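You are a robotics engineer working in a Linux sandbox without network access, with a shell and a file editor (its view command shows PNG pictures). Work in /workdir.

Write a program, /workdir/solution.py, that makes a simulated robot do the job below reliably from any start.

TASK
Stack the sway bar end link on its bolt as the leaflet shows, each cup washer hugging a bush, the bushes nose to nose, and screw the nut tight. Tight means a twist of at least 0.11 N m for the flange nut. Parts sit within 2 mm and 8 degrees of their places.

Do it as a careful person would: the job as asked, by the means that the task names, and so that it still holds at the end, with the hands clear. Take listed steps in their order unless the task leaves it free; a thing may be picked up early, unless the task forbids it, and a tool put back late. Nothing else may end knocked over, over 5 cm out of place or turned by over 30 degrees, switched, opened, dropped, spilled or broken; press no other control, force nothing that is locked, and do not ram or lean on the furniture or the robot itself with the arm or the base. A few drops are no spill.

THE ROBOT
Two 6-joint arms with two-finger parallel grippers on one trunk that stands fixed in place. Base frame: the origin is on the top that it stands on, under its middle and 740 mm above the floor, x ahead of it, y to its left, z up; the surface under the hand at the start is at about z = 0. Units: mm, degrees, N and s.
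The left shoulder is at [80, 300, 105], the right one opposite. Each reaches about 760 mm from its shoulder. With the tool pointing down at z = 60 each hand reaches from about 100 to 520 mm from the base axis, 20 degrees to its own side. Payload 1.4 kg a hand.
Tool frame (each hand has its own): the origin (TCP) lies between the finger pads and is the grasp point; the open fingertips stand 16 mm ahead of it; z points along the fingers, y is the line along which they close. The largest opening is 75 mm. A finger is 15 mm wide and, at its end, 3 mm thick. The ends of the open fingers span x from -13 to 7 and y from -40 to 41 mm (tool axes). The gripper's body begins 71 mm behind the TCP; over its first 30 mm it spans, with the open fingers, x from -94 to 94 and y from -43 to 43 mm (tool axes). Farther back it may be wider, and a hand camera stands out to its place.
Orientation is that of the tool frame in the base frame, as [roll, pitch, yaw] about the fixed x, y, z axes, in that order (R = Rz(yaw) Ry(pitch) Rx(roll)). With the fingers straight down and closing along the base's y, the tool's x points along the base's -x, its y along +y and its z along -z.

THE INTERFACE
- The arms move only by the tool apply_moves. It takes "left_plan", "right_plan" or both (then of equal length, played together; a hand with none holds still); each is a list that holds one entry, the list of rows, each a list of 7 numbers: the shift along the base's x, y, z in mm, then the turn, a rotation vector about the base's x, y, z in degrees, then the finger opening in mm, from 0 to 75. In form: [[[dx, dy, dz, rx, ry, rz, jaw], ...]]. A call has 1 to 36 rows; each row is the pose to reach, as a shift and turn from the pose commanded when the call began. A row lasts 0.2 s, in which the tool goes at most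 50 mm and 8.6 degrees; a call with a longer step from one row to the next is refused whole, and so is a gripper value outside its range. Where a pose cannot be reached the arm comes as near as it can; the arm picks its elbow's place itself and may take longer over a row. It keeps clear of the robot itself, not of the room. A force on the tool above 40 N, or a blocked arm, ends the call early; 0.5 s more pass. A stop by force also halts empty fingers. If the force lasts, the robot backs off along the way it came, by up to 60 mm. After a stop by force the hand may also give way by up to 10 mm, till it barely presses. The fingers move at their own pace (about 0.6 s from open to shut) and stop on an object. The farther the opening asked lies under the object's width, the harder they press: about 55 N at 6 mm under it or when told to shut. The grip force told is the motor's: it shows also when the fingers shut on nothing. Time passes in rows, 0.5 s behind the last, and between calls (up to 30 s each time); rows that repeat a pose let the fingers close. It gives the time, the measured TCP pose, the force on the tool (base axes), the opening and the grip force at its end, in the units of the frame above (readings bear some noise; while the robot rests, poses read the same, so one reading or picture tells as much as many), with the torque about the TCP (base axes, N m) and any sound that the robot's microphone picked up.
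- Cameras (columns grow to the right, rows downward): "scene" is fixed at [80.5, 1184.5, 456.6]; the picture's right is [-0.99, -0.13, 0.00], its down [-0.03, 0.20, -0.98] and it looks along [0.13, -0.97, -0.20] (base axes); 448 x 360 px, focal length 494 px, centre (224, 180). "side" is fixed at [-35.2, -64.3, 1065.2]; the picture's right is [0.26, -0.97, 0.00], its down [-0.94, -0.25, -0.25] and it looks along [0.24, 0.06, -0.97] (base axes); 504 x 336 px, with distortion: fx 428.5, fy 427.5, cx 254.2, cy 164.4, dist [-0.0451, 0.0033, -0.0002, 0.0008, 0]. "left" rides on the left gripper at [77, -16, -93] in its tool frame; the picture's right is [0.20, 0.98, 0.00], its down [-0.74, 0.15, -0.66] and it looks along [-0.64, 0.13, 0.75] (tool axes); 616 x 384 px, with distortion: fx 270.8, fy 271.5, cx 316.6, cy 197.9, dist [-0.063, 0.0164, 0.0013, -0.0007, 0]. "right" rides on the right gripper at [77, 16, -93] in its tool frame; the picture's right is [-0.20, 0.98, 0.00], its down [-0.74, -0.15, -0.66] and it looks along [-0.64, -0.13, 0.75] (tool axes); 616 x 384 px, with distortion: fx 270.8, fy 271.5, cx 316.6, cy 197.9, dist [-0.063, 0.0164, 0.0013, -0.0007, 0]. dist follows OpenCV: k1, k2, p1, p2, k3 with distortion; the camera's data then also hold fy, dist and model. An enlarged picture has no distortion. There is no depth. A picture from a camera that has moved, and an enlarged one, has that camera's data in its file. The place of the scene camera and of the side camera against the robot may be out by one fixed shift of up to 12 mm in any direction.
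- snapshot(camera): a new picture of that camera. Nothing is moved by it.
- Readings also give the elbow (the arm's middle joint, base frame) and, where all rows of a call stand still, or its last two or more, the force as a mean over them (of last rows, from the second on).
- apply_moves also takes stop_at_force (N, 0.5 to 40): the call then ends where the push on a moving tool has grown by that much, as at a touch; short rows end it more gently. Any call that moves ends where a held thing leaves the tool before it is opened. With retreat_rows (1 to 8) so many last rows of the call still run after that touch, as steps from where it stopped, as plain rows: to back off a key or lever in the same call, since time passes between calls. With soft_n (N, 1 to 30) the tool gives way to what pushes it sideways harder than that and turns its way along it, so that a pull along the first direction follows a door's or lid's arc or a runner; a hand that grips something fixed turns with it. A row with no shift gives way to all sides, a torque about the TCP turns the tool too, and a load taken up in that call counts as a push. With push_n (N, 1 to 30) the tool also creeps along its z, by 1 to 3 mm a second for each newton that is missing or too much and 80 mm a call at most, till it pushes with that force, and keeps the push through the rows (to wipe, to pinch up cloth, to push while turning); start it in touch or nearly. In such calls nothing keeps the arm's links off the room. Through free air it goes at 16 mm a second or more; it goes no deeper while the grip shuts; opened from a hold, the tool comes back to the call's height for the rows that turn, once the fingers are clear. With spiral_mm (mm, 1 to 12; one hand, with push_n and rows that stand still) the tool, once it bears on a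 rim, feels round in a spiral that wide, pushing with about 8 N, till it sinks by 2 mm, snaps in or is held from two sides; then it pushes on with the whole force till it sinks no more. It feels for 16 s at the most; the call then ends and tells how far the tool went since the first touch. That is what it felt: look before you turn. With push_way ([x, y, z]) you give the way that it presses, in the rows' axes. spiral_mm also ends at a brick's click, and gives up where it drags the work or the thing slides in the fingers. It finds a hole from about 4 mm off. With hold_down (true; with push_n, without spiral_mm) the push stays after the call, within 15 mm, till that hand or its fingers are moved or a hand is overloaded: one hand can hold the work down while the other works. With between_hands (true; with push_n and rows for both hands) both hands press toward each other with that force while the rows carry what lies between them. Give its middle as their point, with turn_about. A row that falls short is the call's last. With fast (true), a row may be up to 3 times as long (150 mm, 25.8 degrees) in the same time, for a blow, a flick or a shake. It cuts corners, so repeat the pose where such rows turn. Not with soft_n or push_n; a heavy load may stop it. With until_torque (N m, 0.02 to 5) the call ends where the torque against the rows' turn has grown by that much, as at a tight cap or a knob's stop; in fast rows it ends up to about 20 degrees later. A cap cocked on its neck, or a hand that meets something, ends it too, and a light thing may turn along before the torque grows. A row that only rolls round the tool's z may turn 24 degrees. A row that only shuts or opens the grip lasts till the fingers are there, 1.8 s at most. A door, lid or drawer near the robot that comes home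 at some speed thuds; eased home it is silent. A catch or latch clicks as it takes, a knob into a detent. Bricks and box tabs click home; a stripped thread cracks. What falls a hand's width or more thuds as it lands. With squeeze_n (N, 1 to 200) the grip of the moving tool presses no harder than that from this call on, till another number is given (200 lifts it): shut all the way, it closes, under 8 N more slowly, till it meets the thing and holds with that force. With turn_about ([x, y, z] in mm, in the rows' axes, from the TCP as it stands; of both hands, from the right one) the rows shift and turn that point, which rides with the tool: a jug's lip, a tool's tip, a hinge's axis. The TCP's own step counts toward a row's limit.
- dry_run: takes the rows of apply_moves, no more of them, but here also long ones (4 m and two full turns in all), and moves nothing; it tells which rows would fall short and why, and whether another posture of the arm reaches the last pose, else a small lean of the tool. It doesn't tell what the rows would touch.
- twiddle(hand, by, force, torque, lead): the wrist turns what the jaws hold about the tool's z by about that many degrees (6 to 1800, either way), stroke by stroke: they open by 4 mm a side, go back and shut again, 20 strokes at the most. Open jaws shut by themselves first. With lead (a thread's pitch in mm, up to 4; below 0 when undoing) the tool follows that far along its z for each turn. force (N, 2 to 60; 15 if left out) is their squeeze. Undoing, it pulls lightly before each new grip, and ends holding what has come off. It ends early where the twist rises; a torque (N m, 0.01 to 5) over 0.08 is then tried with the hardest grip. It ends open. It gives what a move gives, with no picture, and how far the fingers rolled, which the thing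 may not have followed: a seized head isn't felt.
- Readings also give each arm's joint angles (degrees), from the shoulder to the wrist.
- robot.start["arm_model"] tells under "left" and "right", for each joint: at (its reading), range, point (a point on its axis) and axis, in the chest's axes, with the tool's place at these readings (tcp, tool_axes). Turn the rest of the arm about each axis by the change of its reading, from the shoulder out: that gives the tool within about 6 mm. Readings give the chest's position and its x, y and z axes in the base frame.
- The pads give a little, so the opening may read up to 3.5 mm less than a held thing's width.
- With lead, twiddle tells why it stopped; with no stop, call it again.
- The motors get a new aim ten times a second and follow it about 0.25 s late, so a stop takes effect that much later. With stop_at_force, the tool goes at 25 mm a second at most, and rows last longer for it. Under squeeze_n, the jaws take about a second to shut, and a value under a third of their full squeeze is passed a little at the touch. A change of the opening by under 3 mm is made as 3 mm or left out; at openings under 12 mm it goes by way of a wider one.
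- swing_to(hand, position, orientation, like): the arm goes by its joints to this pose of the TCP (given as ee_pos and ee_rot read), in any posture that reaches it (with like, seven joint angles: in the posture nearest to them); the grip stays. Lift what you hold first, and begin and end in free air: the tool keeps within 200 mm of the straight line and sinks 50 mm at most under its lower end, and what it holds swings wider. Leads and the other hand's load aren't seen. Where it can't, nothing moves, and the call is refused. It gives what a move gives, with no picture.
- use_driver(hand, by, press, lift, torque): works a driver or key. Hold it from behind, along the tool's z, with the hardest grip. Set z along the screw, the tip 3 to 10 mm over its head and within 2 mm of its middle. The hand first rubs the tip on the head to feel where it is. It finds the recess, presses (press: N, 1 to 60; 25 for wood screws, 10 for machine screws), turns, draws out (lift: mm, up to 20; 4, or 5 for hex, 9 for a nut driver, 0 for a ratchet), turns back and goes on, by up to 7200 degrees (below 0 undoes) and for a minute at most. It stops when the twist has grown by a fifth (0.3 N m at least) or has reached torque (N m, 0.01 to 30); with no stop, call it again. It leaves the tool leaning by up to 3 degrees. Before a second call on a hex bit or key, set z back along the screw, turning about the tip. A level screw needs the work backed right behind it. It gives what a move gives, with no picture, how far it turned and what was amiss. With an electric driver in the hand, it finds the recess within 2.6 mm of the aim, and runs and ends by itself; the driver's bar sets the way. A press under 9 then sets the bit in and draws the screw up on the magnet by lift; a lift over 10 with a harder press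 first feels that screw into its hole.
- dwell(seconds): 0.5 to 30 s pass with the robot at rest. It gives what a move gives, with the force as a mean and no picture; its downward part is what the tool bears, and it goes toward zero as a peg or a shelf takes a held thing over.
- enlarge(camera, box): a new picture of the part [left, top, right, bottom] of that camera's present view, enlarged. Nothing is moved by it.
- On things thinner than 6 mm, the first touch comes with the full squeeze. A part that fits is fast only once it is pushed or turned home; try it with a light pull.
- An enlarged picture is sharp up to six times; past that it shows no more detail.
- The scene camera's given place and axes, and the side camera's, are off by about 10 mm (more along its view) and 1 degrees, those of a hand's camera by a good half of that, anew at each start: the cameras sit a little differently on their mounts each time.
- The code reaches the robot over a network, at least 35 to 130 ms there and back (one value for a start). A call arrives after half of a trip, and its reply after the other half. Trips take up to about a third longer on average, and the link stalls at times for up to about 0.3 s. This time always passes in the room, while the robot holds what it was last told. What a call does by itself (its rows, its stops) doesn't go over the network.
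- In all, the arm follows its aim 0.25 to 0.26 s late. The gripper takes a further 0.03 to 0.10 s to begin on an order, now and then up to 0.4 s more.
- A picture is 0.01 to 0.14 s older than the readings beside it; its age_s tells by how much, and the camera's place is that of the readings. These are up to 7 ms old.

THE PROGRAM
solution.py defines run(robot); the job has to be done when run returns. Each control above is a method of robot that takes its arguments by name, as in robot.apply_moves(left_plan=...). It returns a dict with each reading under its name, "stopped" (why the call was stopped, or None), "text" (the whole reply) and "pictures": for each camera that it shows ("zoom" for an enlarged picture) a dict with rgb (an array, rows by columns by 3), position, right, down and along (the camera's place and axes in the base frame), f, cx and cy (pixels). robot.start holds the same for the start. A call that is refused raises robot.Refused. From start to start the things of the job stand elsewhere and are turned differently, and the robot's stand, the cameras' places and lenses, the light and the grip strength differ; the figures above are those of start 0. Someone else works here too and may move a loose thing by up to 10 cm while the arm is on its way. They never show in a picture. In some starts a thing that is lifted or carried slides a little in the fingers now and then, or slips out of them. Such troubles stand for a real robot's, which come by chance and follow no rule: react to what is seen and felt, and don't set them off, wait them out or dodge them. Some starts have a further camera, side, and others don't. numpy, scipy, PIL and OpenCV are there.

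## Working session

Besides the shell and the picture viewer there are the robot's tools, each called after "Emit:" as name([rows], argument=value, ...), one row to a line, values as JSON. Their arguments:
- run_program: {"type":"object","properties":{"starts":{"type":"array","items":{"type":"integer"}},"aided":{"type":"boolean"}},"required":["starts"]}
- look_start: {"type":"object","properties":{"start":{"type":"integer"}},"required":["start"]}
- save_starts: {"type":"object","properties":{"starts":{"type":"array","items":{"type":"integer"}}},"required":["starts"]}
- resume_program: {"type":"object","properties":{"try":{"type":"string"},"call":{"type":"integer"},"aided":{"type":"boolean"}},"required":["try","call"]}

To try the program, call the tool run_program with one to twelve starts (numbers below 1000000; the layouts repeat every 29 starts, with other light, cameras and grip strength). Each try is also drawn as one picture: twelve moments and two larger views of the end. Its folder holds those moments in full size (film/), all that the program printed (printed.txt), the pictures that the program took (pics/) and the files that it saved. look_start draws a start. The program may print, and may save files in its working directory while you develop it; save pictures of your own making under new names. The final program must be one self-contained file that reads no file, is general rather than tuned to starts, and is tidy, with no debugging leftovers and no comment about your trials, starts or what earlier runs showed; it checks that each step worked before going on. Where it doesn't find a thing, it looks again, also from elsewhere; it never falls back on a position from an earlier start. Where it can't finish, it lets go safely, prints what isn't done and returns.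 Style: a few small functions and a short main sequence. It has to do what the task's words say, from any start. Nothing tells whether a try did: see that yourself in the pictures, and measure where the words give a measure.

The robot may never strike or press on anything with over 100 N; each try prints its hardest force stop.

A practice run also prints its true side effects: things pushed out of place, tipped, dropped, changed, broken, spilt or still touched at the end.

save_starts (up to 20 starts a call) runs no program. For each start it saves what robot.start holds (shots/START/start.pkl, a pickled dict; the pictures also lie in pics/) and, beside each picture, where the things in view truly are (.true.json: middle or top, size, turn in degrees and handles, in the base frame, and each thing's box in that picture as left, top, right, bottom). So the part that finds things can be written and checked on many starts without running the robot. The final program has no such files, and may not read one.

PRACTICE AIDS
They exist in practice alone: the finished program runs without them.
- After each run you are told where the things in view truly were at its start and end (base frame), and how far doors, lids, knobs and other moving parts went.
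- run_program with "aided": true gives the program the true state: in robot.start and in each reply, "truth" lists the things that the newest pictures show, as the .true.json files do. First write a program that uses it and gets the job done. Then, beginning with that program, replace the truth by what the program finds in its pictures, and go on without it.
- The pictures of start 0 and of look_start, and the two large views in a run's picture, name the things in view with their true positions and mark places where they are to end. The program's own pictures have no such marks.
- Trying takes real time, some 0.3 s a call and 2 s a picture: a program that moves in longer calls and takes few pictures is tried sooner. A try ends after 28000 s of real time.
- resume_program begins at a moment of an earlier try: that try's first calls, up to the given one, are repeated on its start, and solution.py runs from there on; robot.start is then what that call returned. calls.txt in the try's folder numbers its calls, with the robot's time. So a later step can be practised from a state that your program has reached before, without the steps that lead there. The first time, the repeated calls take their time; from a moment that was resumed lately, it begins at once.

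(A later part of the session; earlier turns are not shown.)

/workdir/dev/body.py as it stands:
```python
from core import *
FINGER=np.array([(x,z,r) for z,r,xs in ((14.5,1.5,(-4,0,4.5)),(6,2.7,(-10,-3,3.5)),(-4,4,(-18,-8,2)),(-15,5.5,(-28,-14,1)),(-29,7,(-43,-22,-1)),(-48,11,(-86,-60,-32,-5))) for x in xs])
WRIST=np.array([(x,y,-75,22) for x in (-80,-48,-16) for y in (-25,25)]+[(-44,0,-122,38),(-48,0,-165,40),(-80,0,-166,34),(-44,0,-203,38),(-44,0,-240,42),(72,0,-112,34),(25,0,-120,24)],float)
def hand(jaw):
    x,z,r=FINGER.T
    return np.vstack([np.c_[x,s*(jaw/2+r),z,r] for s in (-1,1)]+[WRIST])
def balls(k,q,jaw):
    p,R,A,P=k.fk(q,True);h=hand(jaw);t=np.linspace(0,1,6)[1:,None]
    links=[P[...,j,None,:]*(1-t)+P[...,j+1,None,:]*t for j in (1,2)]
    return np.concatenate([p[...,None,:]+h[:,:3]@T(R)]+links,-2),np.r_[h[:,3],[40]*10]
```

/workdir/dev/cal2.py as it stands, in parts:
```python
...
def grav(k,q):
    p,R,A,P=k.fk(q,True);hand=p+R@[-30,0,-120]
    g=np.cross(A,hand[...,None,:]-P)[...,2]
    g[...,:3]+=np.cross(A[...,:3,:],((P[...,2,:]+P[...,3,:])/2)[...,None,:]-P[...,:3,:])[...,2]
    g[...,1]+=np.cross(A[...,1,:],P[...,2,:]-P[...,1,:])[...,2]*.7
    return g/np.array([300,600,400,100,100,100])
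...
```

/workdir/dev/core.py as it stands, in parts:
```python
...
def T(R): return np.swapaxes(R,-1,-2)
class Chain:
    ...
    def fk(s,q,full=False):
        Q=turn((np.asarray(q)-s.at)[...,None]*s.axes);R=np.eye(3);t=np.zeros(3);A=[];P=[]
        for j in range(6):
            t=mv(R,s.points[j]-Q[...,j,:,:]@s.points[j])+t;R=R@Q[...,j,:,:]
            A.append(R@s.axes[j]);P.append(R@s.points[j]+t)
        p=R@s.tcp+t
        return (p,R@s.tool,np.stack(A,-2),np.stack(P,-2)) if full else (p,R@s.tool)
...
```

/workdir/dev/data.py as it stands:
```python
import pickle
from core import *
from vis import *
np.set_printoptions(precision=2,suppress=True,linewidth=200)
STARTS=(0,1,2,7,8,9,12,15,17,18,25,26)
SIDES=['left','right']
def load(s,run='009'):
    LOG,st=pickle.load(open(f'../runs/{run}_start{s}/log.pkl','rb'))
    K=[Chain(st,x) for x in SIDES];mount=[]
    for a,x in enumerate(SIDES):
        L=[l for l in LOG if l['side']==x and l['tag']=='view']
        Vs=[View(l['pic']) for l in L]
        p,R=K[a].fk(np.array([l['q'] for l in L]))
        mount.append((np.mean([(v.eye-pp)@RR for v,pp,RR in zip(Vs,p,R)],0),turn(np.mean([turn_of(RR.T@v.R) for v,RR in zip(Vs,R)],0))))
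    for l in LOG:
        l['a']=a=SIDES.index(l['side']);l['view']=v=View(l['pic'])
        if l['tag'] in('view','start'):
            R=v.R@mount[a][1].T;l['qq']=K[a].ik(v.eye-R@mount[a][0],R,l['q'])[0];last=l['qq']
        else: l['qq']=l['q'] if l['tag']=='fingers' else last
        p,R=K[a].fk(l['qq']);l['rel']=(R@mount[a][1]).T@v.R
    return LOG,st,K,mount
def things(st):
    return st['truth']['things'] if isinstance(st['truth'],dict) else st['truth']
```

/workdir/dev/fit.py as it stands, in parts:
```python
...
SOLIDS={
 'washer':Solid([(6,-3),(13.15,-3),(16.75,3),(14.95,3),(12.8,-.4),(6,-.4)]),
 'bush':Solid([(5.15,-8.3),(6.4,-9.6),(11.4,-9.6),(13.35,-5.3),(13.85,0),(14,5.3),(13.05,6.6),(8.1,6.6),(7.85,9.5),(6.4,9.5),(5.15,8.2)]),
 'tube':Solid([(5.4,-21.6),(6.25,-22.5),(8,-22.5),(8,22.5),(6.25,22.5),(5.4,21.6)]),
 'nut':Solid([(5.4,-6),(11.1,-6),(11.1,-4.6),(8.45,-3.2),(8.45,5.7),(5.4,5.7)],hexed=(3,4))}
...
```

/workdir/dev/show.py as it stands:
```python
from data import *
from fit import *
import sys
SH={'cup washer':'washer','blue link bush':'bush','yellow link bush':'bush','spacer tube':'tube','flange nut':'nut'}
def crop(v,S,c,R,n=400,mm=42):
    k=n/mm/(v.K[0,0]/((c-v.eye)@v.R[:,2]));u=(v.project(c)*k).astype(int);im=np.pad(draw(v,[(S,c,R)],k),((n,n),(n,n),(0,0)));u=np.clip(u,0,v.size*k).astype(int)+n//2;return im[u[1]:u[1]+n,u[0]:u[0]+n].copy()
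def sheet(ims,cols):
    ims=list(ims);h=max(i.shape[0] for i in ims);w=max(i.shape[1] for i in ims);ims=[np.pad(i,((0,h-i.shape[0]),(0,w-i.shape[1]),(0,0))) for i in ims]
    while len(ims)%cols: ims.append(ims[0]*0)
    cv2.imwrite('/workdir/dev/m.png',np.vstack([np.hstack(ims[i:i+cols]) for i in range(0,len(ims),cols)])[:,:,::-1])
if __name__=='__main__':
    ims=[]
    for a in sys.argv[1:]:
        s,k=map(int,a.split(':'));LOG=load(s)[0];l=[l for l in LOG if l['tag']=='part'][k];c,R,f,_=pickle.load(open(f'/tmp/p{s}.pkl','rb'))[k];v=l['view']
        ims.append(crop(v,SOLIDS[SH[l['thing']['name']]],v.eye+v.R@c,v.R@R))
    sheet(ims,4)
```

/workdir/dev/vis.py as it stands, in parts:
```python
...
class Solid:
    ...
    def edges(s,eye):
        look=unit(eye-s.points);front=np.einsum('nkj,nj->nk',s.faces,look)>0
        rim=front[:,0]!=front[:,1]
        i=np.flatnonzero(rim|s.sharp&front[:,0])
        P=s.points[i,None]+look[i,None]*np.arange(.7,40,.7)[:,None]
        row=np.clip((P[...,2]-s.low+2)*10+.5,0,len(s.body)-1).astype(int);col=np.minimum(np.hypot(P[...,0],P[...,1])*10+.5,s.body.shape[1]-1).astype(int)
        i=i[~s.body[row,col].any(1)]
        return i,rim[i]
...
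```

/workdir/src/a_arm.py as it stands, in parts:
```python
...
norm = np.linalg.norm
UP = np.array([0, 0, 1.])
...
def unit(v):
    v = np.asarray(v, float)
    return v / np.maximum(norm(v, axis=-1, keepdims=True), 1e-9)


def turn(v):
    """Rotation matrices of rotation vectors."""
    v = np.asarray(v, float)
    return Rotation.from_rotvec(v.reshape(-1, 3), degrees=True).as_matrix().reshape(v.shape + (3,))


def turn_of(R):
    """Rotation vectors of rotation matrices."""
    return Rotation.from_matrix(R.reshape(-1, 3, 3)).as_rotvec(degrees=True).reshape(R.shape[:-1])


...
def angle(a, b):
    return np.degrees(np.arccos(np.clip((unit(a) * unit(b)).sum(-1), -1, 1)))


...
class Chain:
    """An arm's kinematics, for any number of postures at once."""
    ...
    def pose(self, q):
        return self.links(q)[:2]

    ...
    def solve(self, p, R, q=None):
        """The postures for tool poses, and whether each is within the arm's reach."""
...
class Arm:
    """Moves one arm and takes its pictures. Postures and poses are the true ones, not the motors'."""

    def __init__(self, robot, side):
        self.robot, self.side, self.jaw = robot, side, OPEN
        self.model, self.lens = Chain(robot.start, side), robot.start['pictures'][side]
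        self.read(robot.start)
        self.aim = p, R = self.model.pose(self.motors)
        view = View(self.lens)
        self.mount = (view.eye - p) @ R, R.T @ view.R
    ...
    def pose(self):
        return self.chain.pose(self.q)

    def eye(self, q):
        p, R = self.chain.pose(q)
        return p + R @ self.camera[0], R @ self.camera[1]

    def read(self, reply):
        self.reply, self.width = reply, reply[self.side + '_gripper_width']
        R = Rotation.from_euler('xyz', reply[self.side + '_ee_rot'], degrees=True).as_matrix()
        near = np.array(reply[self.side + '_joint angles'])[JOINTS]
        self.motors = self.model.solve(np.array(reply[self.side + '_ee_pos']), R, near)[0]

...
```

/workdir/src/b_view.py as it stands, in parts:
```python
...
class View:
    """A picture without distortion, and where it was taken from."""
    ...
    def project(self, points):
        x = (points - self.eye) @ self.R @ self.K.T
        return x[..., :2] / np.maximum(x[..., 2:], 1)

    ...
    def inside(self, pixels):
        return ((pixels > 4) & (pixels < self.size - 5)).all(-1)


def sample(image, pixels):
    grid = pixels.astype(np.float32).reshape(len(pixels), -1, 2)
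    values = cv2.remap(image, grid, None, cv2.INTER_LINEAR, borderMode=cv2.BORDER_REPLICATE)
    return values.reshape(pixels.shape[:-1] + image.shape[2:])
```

```bash
cd /workdir/dev && python - <<'E'
import pickle,glob,numpy as np,collections,re
from body import *
np.set_printoptions(precision=0,suppress=True,linewidth=200)
D=[r for f in glob.glob('../runs/010_start*/dry.pkl') for r in pickle.load(open(f,'rb'))]
st=pickle.load(open('../shots/0/start.pkl','rb'));K=Chain(st,'left');Q=np.array([d[0] for d in D])
bad=np.array(['every row' not in d[1] for d in D])
p,R,A,P=K.fk(Q,True)
def seg(X,a,b):
    t=np.clip(((X-a[:,None])*(b-a)[:,None]).sum(-1)/((b-a)**2).sum(-1)[:,None],0,1);return np.linalg.norm(X-a[:,None]-t[...,None]*(b-a)[:,None],axis=-1)
pts={'tcp':[0,0,0],'t60':[0,0,-60],'body':[-44,0,-100],'w':[-44,0,-166],'cam':[77,-16,-100],'j5':[-44,0,-240],'t120':[0,0,-120],'t180':[0,0,-180]}
X=p[:,None]+np.array(list(pts.values()))@T(R);X[:,5]=P[:,3]
o=np.zeros_like(p)
F={}
for nm,(a,b) in dict(upper=(P[:,1],P[:,2]),base=(P[:,0]*[1,1,0],P[:,0]),pole=(o,o+[0,0,600]),trunk=(o,o+[0,0,105]),fore=(P[:,2],P[:,2]*.5+P[:,3]*.5),bar=(o+[60,-300,80],o+[60,300,80])).items():
    for k,v in zip(pts,seg(X,a,b).T): F[nm+'-'+k]=v
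F['elbow']=-Q[:,2]
left=bad.copy()
for it in range(7):
    best=max(((left&(v<np.sort(v[~bad])[1])).sum(),k,np.sort(v[~bad])[1]) for k,v in F.items());print(best);left&=~(F[best[1]]<best[2])
print(left.sum());print(np.c_[p,Q][left])
E
```

```text
(np.int64(51), 'base-cam', np.float64(91.78606615490816))
(np.int64(26), 'trunk-body', np.float64(95.13741440387943))
(np.int64(24), 'base-body', np.float64(142.82385034822173))
(np.int64(6), 'bar-j5', np.float64(163.51989028736494))
(np.int64(5), 'trunk-t60', np.float64(106.25697713893459))
(np.int64(4), 'upper-cam', np.float64(69.89756334656873))
(np.int64(3), 'bar-tcp', np.float64(64.80625010780916))
23
[[102. 157.  16.  70. -26. 148.  55.  72. -83.]
 [ 28.  87.  17.  84. -12. 141.  45.  56. -82.]
 [195. 234.  16.  50. -42. 159.  47. 124.  62.]
 [ 85. 146.  16. 100. -18. 146.  53.  93. -67.]
 [ 40. 173.  17. 109. -28. 150.  55.  85. -60.]
 [113. 180.  16.  57. -30. 151.  59.  68. -89.]
 [151.  68.  16.  68. -19. 149.  19.  89.   0.]
 [ 41. 171.  17. 108. -38. 154.  54. 111.  65.]
 [196. 143.  16.  53. -34. 157.  23.  99.  14.]
 [113.  78.  17.  80. -25. 152.  22.  99.  16.]
 [100. 144.  16.  56. -18. 146.  53.  86.  75.]
 [173. 196.  16.  61. -39. 157.  46. 120.  59.]
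 [116. 193.  15.  29. -15. 148.  57.  78.  48.]
 [ 40. 125.  17. 115.  -9. 140.  52.  96. -59.]
 [ 38. 123.  17. 116. -11. 141.  52.  96. -67.]
 [ 38. 140.  17. 121. -37. 157.  45. 125.  65.]
 [135. 185.  15.  76. -17. 146.  55.  94. -50.]
 [ 79. 189.  16.  63. -17. 146.  57.  86.  30.]
 [163. 228.  16.  31. -35. 153.  56.  73. -69.]
 [152. 186.  16.  27. -38. 156.  50.  55. -71.]
 [102. 157.  16.  70. -26. 148.  55.  72. -83.]
 [ 28.  88.  17.  84. -12. 141.  45.  56. -82.]
 [165. 235.  16.  39. -31. 151.  56.  81. -64.]]
```

```bash
cd /workdir/dev && python - <<'E'
import pickle,glob,numpy as np,collections,re
from body import *
from scipy.optimize import differential_evolution
np.set_printoptions(precision=0,suppress=True,linewidth=200)
D=[r for f in glob.glob('../runs/010_start*/dry.pkl') for r in pickle.load(open(f,'rb'))]
st=pickle.load(open('../shots/0/start.pkl','rb'));K=Chain(st,'left');Q=np.array([d[0] for d in D])
bad=np.array(['every row' not in d[1] for d in D])
p,R,A,P=K.fk(Q,True);B,r=balls(K,Q,40);n=len(r)-10
rad=np.hypot(p[:,0]-60,p[:,1]-300);m=(rad<175)&(p[:,2]<50)&~bad
print(np.c_[rad,np.degrees(np.arccos(-R[:,2,2])),Q][m][np.argsort(rad[m])][:16])
def seg(X,a,b):
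    t=np.clip(((X-a[:,None])*(b-a)[:,None]).sum(-1)/((b-a)**2).sum(-1)[:,None],0,1);return np.linalg.norm(X-a[:,None]-t[...,None]*(b-a)[:,None],axis=-1)
U=(seg(B[:,:n],P[:,1],P[:,2])-r[:n]).min(1)
def gap(x):
    post=(np.hypot(np.maximum(np.hypot(B[:,:n,0]-x[0],B[:,:n,1]-300)-x[1],0),np.maximum(B[:,:n,2]-x[2],0))-r[:n]).min(1)
    pole=(np.hypot(B[...,0],B[...,1])-r-x[3]).min(1)
    return np.minimum(np.minimum(post,pole),np.minimum(U-x[4],(x[5]-Q[:,2])*3))
f=lambda x:(1/(1+np.exp(np.where(bad,-1,1)*gap(x)/3))).sum()
x=differential_evolution(f,[(20,100),(30,130),(20,200),(10,100),(20,90),(135,175)],seed=1,maxiter=40,popsize=10).x;g=gap(x);print(x,f(x),(bad&(g>0)).sum(),(~bad&(g<0)).sum())
E
```

```text
[[ 107.   17.   36.   -7.  143.   59.   82.   25.]
 [ 107.   17.   36.   -7.  143.   59.   82.   25.]
 [ 112.   11.  -48.  -13.  145.   58.   84.   31.]
 [ 113.   11.  -48.  -13.  145.   58.   84.   31.]
 [ 119.    1.   40.  -26.  150.   56.   89.  -48.]
 [ 119.    7.   39.  -15.  145.   56.   87.   26.]
 [ 124.   14.   17.  -36.  153.   52.  100.   41.]
 [ 130.   11.   60.   -7.  140.   57.   86.   18.]
 [ 130.    9.  -15.  -28.  150.   53.   97.   53.]
 [ 132.   26.    9.  -43.  157.   50.  109.   47.]
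 [ 133.   14.  -30.   -2.  137.   58.   86.   19.]
 [ 135.   41.  -22.  -21.  151.   64.   51. -110.]
 [ 135.   33.  -16.  -26.  151.   61.   57. -101.]
 [ 135.    4.   41.  -15.  144.   54.   92.  -35.]
 [ 135.   33.  -16.  -26.  151.   61.   57. -101.]
 [ 135.    2.   48.  -22.  147.   53.   91.   48.]]
[ 20. 130.  44.  21.  31. 174.] 46.77683298481753 22 20
```

```bash
cd /workdir/dev && python - <<'E'
from show import *
ims=[]
for a in '25:13 25:19 0:4 0:9 2:15 9:6 12:6 18:15'.split():
    s,k=map(int,a.split(':'));LOG=load(s)[0];l=[l for l in LOG if l['tag']=='part'][k];c,R,f,_=pickle.load(open(f'/tmp/p{s}.pkl','rb'))[k];v=l['view']
    ims.append(crop(v,SOLIDS[SH[l['thing']['name']]],v.eye+v.R@c,v.R@R,360,60))
sheet(ims,4)
E
```

```text
(no output)
```

View /workdir/dev/m.png

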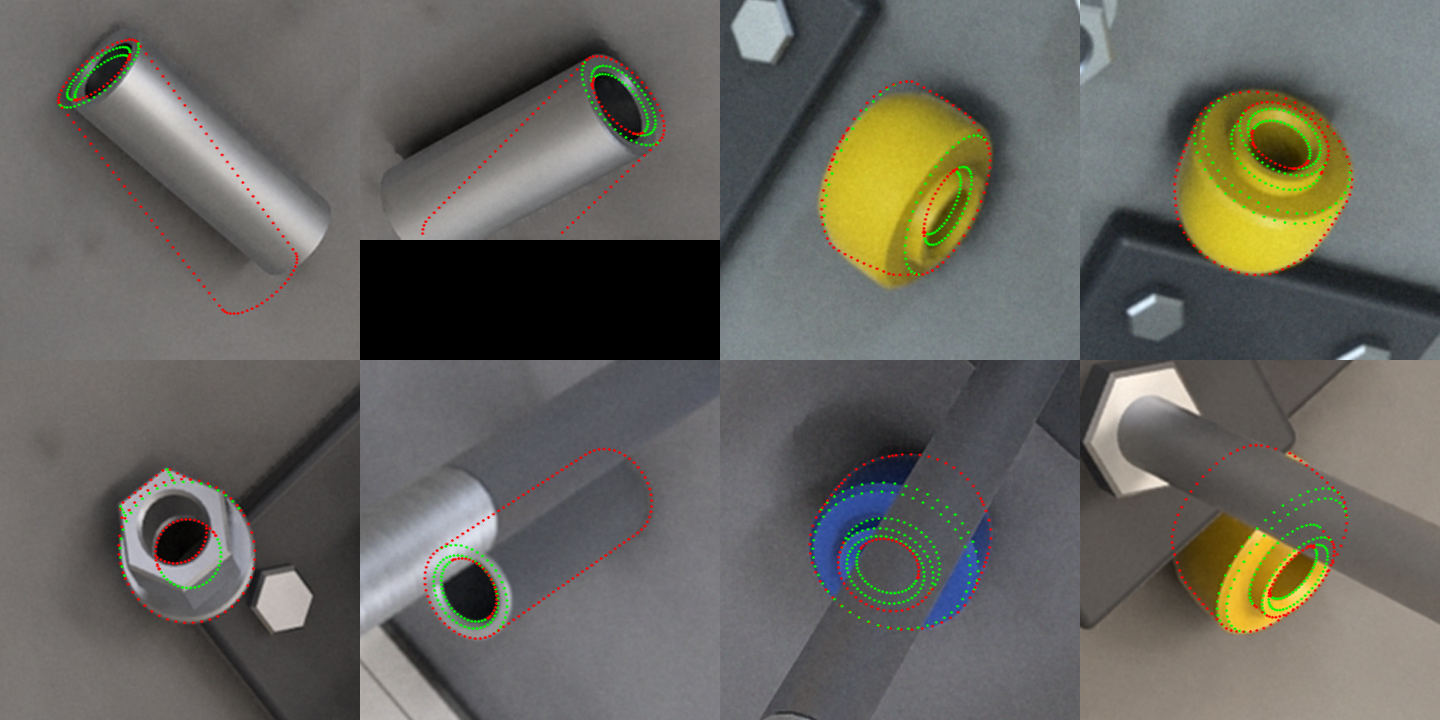

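```bash
cd /workdir/src && cat > c_fit.py <<'E'
# ---------------------------------------------------------------- the parts' shapes, and fitting them to pictures

class Shape:
    """A ring-shaped part, from its section as (radius, height) points; the hexed points form a hexagon."""

    def __init__(self, section, hexed=(), sides=48):
        self.section = section = np.array(section, float)
        self.radius, self.half = section.max(0)
        around = np.arange(sides) * 2 * np.pi / sides
        r = np.repeat(section[:, :1], sides, 1)
        r[list(hexed)] /= np.cos((around + np.pi / 6) % (np.pi / 3) - np.pi / 6)
        corner = np.stack([r * np.cos(around), r * np.sin(around), np.repeat(section[:, 1:], sides, 1)], -1)
        beside, above = np.roll(corner, -1, 1), np.roll(corner, -1, 0)
        face = unit(np.cross(np.roll(beside, -1, 0) - corner, above - beside))
        edges = np.concatenate([np.stack([corner, beside, face, np.roll(face, 1, 0)], 2),
                                np.stack([corner, above, face, np.roll(face, 1, 1)], 2)]).reshape(-1, 4, 3)
        pieces = np.maximum(1, np.round(norm(edges[:, 1] - edges[:, 0], axis=1) / 1.5)).astype(int)
        share = np.concatenate([(np.arange(n) + .5) / n for n in pieces])[:, None]
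        edges = np.repeat(edges, pieces, 0)
        self.points = edges[:, 0] * (1 - share) + edges[:, 1] * share
        self.steps = (edges[:, 1] - edges[:, 0]) / np.repeat(pieces, pieces)[:, None]
        self.faces = edges[:, 2:]
        self.sharp = angle(edges[:, 2], edges[:, 3]) > 28
        solid = cv2.fillPoly(np.zeros((600, 200), np.uint8), [np.round(section * 10 + [0, 300]).astype(np.int32)], 1)
        self.solid = cv2.erode(solid, np.ones((3, 3)))

    def outline(self, view, centre, R):
        """Points on the edges that the view shows, their pixels, and the edges' steps in pixels."""
        sight = unit((view.eye - centre) @ R - self.points)
        front = np.einsum('nkj,nj->nk', self.faces, sight) > 0
        i = np.flatnonzero((front[:, 0] != front[:, 1]) | self.sharp & front[:, 0])
        way = self.points[i, None] + sight[i, None] * np.arange(.7, 30, .9)[:, None]
        rows = np.clip(way[..., 2] * 10 + 300.5, 0, 599).astype(int)
        i = i[~self.solid[rows, np.minimum(np.hypot(way[..., 0], way[..., 1]) * 10 + .5, 199).astype(int)].any(1)]
        points = centre + self.points[i] @ R.T
        pixels = view.project(points)
        return points, pixels, view.project(points + self.steps[i] @ R.T) - pixels

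    def depth(self, R):
        """How far the part reaches below its centre."""
        return -(self.points @ R[2]).min()


# Height runs toward a washer's cup, a bush's nose and the nut's hexagon.
WASHER = Shape([(6, -3), (13.05, -3), (16.65, 3), (14.85, 3), (12.7, -.4), (6, -.4)])
BUSH = Shape([(5.15, -8.3), (6.4, -9.5), (11.4, -9.5), (13.35, -5.3), (13.85, 0), (14, 5.3), (13.05, 6.6),
              (8.1, 6.6), (7.85, 9.5), (6.4, 9.5), (5.15, 8.2)])
TUBE = Shape([(5.45, -21.6), (6.3, -22.5), (8.05, -22.5), (8.05, 22.5), (6.3, 22.5), (5.45, 21.6)])
NUT = Shape([(5.5, -6), (11.35, -6), (11.35, -4.7), (8.6, -3.2), (8.6, 5.8), (5.5, 5.8)], hexed=(3, 4))
KINDS = {'washer': WASHER, 'blue bush': BUSH, 'yellow bush': BUSH, 'tube': TUBE, 'nut': NUT}


def edge_field(view):
    """At half size: how clear an edge each pixel lies on, and its doubled direction."""
    if not hasattr(view, 'field'):
        colours = cv2.resize(view.colours, None, fx=.5, fy=.5, interpolation=cv2.INTER_AREA)
        x, y = cv2.Sobel(colours, -1, 1, 0, scale=.25), cv2.Sobel(colours, -1, 0, 1, scale=.25)
        power = (x * x + y * y).sum(2)
        view.grain = max(.02, 1.8 * np.sqrt(np.median(power)))
        field = np.dstack([(x * x - y * y).sum(2), 2 * (x * y).sum(2)]) / (power + 2 * view.grain ** 2)[..., None]
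        view.field = cv2.GaussianBlur(field.astype(np.float32), (0, 0), 1)
    return view.field


def slide(view, shape, centre, R, span):
    """Shift the shape across the view, by up to span, to where its outline matches best."""
    _, pixels, steps = shape.outline(view, centre, R)
    length, (x, y) = norm(steps, axis=1) / view.scale(centre), unit(steps).T
    cells = np.round(pixels / 2 - .25).astype(int)
    low, size, span = cells.min(0), np.ptp(cells, axis=0) + 1, int(span * view.scale(centre) / 2)
    if size.max() > 500:
        return 0, centre, R
    stamp = np.zeros((size[1], size[0], 2), np.float32)
    np.add.at(stamp, tuple((cells - low).T[::-1]), length[:, None] * np.c_[y * y - x * x, -2 * x * y])
    field = cv2.warpAffine(edge_field(view), np.c_[np.eye(2), span - low], tuple(size + 2 * span))
    _, match, _, at = cv2.minMaxLoc(cv2.matchTemplate(field, stamp, cv2.TM_CCORR))
    ray = view.ray(view.project(centre) + 2 * (np.array(at) - span))
    return match / np.sqrt(length.sum()), view.eye + ray * norm(centre - view.eye), R


def nearest_edges(view, pixels, across, reach):
    """How far across the outline the picture's edges lie, and how clear they are (0 to 1)."""
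    edge_field(view)
    offsets = np.arange(-np.ceil(reach * 2) - 2, np.ceil(reach * 2) + 2.1, .5)
    along = (across[:, ::-1] * [1, -1])[:, None, None] * np.linspace(-3, 3, 4)[:, None]
    colours = sample(view.colours, (pixels[:, None] + offsets[:, None] * across[:, None])[:, :, None] + along).mean(2)
    rise, offsets = norm(colours[:, 4:] - colours[:, :-4], axis=2), offsets[2:-2]
    peaks = (rise[:, 1:-1] >= rise[:, 2:]) & (rise[:, 1:-1] > rise[:, :-2])
    k, i = (peaks * np.sqrt(rise[:, 1:-1]) * np.exp(-.5 * (offsets[1:-1] / reach) ** 2)).argmax(1), np.arange(len(rise))
    before, top, after = rise[i, k], rise[i, k + 1], rise[i, k + 2]
    fine = .25 * np.clip((before - after) / np.minimum(before - 2 * top + after, -1e-6), -1, 1)
    return offsets[k + 1] + fine, peaks[i, k] * top ** 2 / (top ** 2 + view.grain ** 2)


def refine(view, shape, centre, R, reaches=(1.4, 1., .8, .6, .5, .4, .3, .3, .3), stiff=(.1, .03), hidden=None):
    """Pull the shape onto the picture's edges. Returns a score, the share of its outline found, and its pose."""
    start, start_R, scale = centre, R, view.scale(centre)
    for reach in np.maximum(1.2, np.array(reaches) * scale):
        points, pixels, steps = shape.outline(view, centre, R)
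        shown = view.inside(pixels)
        if hidden:
            shown &= sight_gap(view.eye, points, *hidden) > 0
        if shown.sum() < 25:
            return -np.inf, 0, centre, R
        points, pixels, steps = points[shown], pixels[shown], steps[shown]
        across, length = unit(steps[:, ::-1] * [1, -1]), norm(steps, axis=1) / scale
        offsets, clear = nearest_edges(view, pixels, across, reach)
        axes = np.broadcast_to(np.eye(3)[:, None], (3, len(points), 3))
        moves = np.concatenate([axes, np.radians(np.cross(axes, points - centre))])
        J = ((view.project(points + .01 * moves) - pixels) * across).sum(2) * 100 / scale
        weighted, spring = J * length * clear / (1 + (2 * offsets / reach) ** 2), np.repeat(stiff, 3) ** 2
        step = np.linalg.solve(weighted @ J.T + np.diag(spring),
                               weighted @ offsets / scale + spring * np.r_[start - centre, turn_of(start_R @ R.T)])
        centre, R = centre + step[:3], turn(step[3:]) @ R
    found = (length * clear * np.exp(-1.1 * (offsets / reach) ** 2)).sum()
    return found - .35 * length.sum(), found / length.sum(), centre, R


def sight_gap(eye, points, balls, radii):
    """By how much the lines of sight from the eye to the points miss the balls."""
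    ray, balls = (points - eye)[..., None, :], balls - eye[..., None, :]
    share = np.clip((balls * ray).sum(-1) / (ray * ray).sum(-1), 0, 1)
    return (norm(balls - share[..., None] * ray, axis=-1) - radii).min(-1)


def climb(view, shape, best):
    """Tip a slid shape this way and that while it matches better."""
    for size in (10, 5):
        for _ in range(3):
            tips = np.vstack([np.eye(3), -np.eye(3)]) if shape is NUT else [[1, 0, 0], [0, 1, 0], [-1, 0, 0], [0, -1, 0]]
            better = max((slide(view, shape, best[1], best[2] @ tip, 3) for tip in turn(size * np.array(tips))), key=first)
            if better[0] <= best[0]:
                break
            best = better
    return best


def first(items):
    return items[0]


def attitudes(shape):
    """The ways in which a part may stand, lean or lie."""
    rings = {WASHER: ((20, 5), (160, 5)), BUSH: ((28, 7), (86, 16), (152, 7)), TUBE: ((90, 24), (75, 20)),
             NUT: ((22, 6), (42, 9), (75, 12), (105, 12), (150, 7))}[shape]
    return [turn([0, 0, 360 * k / n]) @ turn([0, tilt, 0]) @ turn([0, 0, spin])
            for tilt, n in ((0, 1), (180, 1)) + rings for k in range(n) for spin in ((0, 20, 40) if shape is NUT else (0,))]


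def colour_of(view, points):
    """The colour class at each point: -1 blue, 1 yellow, 0 others."""
    yellow = sample(view.colours, view.project(points))[:, 2]
    return (yellow > .45) * 1 - (yellow < -.2)


def recognise(view, spot, kinds, span, hidden=None):
    """The part that shows best near the spot, or None."""
    fits, ray = [], unit(spot - view.eye)
    near = colour_of(view, spot + np.mgrid[-span:span:15j, -span:span:15j, 0:1].reshape(3, -1).T)
    for kind in kinds:
        shape, colour = KINDS[kind], {'blue bush': -1, 'tube': 0, 'nut': 0}.get(kind, 1)
        if np.mean(near == colour) < .04:
            continue
        tries = []
        for R in attitudes(shape):
            height = shape.depth(R) + (15 if shape is WASHER else 4)
            match, centre, R = slide(view, shape, view.eye + ray * (height - view.eye[2]) / ray[2], R, span)
            tries.append((match * (1.15 if abs(R[2, 2]) > .99 else 1), centre, R))
        for match, centre, R in sorted(tries, key=first)[:-5:-1]:
            if abs(R[2, 2]) < .99:
                match, centre, R = climb(view, shape, (match, centre, R))
            score, share, centre, R = refine(view, shape, centre, R, hidden=hidden)
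            body = centre + shape.points[norm(shape.points[:, :2], axis=1) > 7.5] @ R.T * .9
            if share > .45 and -6 < centre[2] - shape.depth(R) < 45 and np.mean(colour_of(view, body) == colour) > .55:
                fits.append((score, Part(kind, centre, R, share)))
    return max(fits, key=first)[1] if fits else None


class Part:
    def __init__(self, kind, centre, R, share):
        self.kind, self.shape, self.centre, self.R, self.share = kind, KINDS[kind], centre, R, share


E
cat > ../dev/lib.py <<'E'
import glob,pickle,os,sys
os.environ['OMP_NUM_THREADS']='1'
def source(*names):
    return ''.join(open(f).read() for f in sorted(glob.glob('/workdir/src/[a-w]_*.py')))
exec(compile(source(),'src','exec'))
cv2.setNumThreads(1)
np.set_printoptions(precision=2,suppress=True,linewidth=220)
def note(*a): print(*[round(float(x),2) if isinstance(x,(float,np.floating)) else x for x in a])
def sheet(ims,cols):
    ims=list(ims);h=max(i.shape[0] for i in ims);w=max(i.shape[1] for i in ims);ims=[np.pad(i,((0,h-i.shape[0]),(0,w-i.shape[1]),(0,0))) for i in ims]
    while len(ims)%cols: ims.append(ims[0]*0)
    cv2.imwrite('/workdir/dev/m.png',np.vstack([np.hstack(ims[i:i+cols]) for i in range(0,len(ims),cols)])[:,:,::-1])
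def draw(v,items,k=1):
    im=cv2.resize(v.rgb,None,fx=k,fy=k,interpolation=cv2.INTER_CUBIC)
    for S,c,R in items:
        for u in S.outline(v,c,R)[1]: cv2.circle(im,tuple(np.round(((u+.5)*k-.5)*16).astype(int)),12,(255,0,0),-1,cv2.LINE_AA,4)
    return im
def crop(v,S,c,R,n=300,mm=55,text=''):
    k=n/mm/v.scale(c);u=(v.project(c)*k).astype(int);im=np.pad(draw(v,[(S,c,R)] if S else [],k),((n,n),(n,n),(0,0)));u=np.clip(u,0,v.size*k).astype(int)+n//2;im=im[u[1]:u[1]+n,u[0]:u[0]+n].copy()
    cv2.putText(im,text,(2,12),0,.45,(0,255,0));return im
def load_calls(d):
    out=[];f=open(d+'/calls.pkl','rb')
    try:
        while 1: out.append(pickle.load(f))
    except EOFError: pass
    return out
def picture_of(d,i,calls):
    (k,p),=calls[i][2]['pictures'].items();f=glob.glob(f'{d}/pics/{i+2:03d}_{k}.png') or glob.glob(f'{d}/pics/{i+1:03d}_{k}.png')
    return dict(p,rgb=cv2.imread(f[0])[:,:,::-1].copy())
class Replay:
    class Refused(Exception): pass
    def __init__(s,d):
        s.d=d;s.start=pickle.load(open(d+'/start.pkl','rb'));s.calls=load_calls(d);s.i=0
        s.files=[f for f in sorted(glob.glob(d+'/pics/*.png'),key=lambda f:int(os.path.basename(f).split('_')[0])) if not os.path.basename(f).startswith('000')];s.k=0
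    def __getattr__(s,name):
        def call(**kw):
            n,k,r=s.calls[s.i];s.i+=1
            if n!=name: raise StopIteration(f'replay {s.i}: {n} != {name}')
            if r['pictures']:
                r=dict(r,pictures={a:dict(p,rgb=cv2.imread(s.files[s.k])[:,:,::-1].copy()) for a,p in r['pictures'].items()});s.k+=1
            return r
        return call
E
cd ../dev && python - <<'E'
from cal4 import *
XS=pickle.load(open('/tmp/XS.pkl','rb'));out=[]
for s in STARTS:
    LOG,st,K,mount=load(s)
    x=XS[s];d=D[s]
    for k,l in enumerate([l for l in LOG if l['tag']=='part']):
        a=l['a'];y=x[a];g=grav(K[a],l['qq']);p,r=K[a].fk(l['qq']+y[:6]+y[12:18]*g+y[18:24]*np.tanh(g*8));Rb=turn(y[33:36]);b=K[a].points[0]
        C=(p+r@(mount[a][0]+y[6:9])-b)@Rb.T+b+y[30:33];R=Rb@r@turn(y[9:12])@mount[a][1]
        out.append((s,k,dict(l['pic'],position=C,right=R[:,0],down=R[:,1],along=R[:,2]),l['thing']))
pickle.dump(out,open('/tmp/zooms.pkl','wb'))
E
cat > t_rec.py <<'E'
from lib import *
import time
NAME={'cup washer':'washer','blue link bush':'blue bush','yellow link bush':'yellow bush','spacer tube':'tube','flange nut':'nut'}
Z=pickle.load(open('/tmp/zooms.pkl','rb'))[int(sys.argv[1])::2];t0=time.time();E={};ims=[]
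for s,k,pic,t in Z:
    v=View(pic);P=np.array(t['centre'],float);p=recognise(v,P,KINDS,16)
    if p is None: print(s,k,t['name'],t['tilt'],'none',v.project(P).round());ims.append(crop(v,None,P,0,200,70,f'{s}:{k}'));continue
    tilt=angle(p.R[:,2],UP);tilt=min(tilt,180-tilt) if p.kind=='tube' else tilt
    if p.kind!=NAME[t['name']] or abs(tilt-t['tilt'])>6: print(s,k,t['name'],t['tilt'],p.kind,round(tilt),round(p.share,2));ims.append(crop(v,p.shape,p.centre,p.R,200,70,f'{s}:{k}'))
    else: E.setdefault(p.kind,[]).append((p.share,abs(tilt-t['tilt']),p.centre[2]-np.mean(t['foot_top_z'])))
print((time.time()-t0)/len(Z))
for k,e in E.items(): print(k,len(e),np.percentile(e,[0,10,50,90,100],axis=0).T.ravel())
pickle.dump(ims,open(f'/tmp/ims{sys.argv[1]}.pkl','wb'))
E
(python t_rec.py 0 >/tmp/a.txt & python t_rec.py 1 >/tmp/b.txt; wait); cat /tmp/a.txt /tmp/b.txt; python -c "
from lib import *
sheet(sum([pickle.load(open(f'/tmp/ims{i}.pkl','rb')) for i in (0,1)],[]),8)"
```

```text
0 0 cup washer 180 tube 87 0.49
0 6 flange nut 0 none [261. 208.]
0 8 cup washer 180 tube 83 0.48
0 10 flange nut 0 none [303. 236.]
0 18 yellow link bush 180 nut 172 0.67
1 6 blue link bush 90 none [325.  74.]
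7 6 flange nut 0 tube 74 0.47
8 4 cup washer 0 none [271. 337.]
8 16 flange nut 0 none [345. 170.]
9 6 spacer tube 0 none [345. 198.]
9 8 cup washer 180 none [327. 171.]
9 12 cup washer 0 none [326. 205.]
12 4 flange nut 0 none [267. 214.]
12 6 blue link bush 0 none [293. 200.]
15 2 cup washer 0 none [171. 239.]
15 4 cup washer 0 washer 166 0.59
15 6 cup washer 180 none [191. 232.]
17 14 flange nut 0 none [380. 168.]
17 18 flange nut 0 none [392. 259.]
18 0 cup washer 0 none [207. 199.]
18 2 cup washer 180 tube 80 0.61
25 0 flange nut 0 none [284. 221.]
26 4 cup washer 0 none [297.  99.]
26 18 flange nut 0 none [389. 174.]
0.9221911132335663
washer 37 [ 0.7   0.79  0.87  0.94  0.96  0.15  0.38  0.8   2.84  3.01 -1.76  1.3   3.3   8.1  10.73]
yellow bush 27 [ 0.6   0.74  0.8   0.86  0.91  0.15  0.29  0.79  1.2   1.44 -3.09 -2.54 -0.54  3.74  7.98]
blue bush 19 [ 0.68  0.75  0.81  0.9   0.93  0.15  0.25  0.68  1.35  2.19 -3.11 -2.21  0.5   3.57  5.54]
tube 9 [ 0.54  0.64  0.73  0.76  0.76  0.85  0.97  1.32  2.36  2.8  -6.13 -6.   -3.89 -1.72  1.04]
nut 4 [  0.58   0.59   0.64   0.66   0.67   2.46   2.52   3.17   3.7    3.7  -15.63 -15.31 -10.68  -5.69  -5.21]
0 7 cup washer 0 none [344. 181.]
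1 9 flange nut 0 nut 18 0.46
1 11 cup washer 0 none [334. 281.]
1 13 spacer tube 0 yellow bush 3 0.59
2 15 flange nut 40 none [398. 137.]
7 9 flange nut 0 none [147. 137.]
8 7 flange nut 0 nut 15 0.5
9 1 cup washer 180 none [322. 244.]
9 5 cup washer 180 tube 71 0.5
12 3 cup washer 180 tube 85 0.59
12 5 flange nut 0 none [296. 193.]
15 3 cup washer 180 none [182. 252.]
18 9 cup washer 0 washer 11 0.52
18 15 yellow link bush 31 none [375. 217.]
25 9 flange nut 0 none [379. 191.]
26 15 flange nut 0 none [162. 164.]
0.9149647891521454
washer 41 [ 0.55  0.79  0.88  0.95  0.96  0.03  0.34  1.77  3.07  3.38 -1.3   0.89  3.11  9.53 10.4 ]
yellow bush 19 [ 0.68  0.74  0.8   0.84  0.84  0.07  0.4   0.69  1.22  1.64 -3.39 -1.96  0.57  6.12  7.88]
blue bush 27 [ 0.7   0.74  0.81  0.86  0.9   0.04  0.29  0.8   1.36  1.59 -3.51 -2.2   0.42  4.19  7.92]
tube 13 [ 0.48  0.5   0.67  0.78  0.85  0.24  0.45  1.35  2.93  4.08 -5.85 -3.86 -2.37  1.89  4.31]
nut 4 [  0.59   0.6    0.63   0.65   0.65   0.7    0.98   1.74   2.13   2.26 -10.02  -8.39  -3.39  -1.47  -1.16]
```

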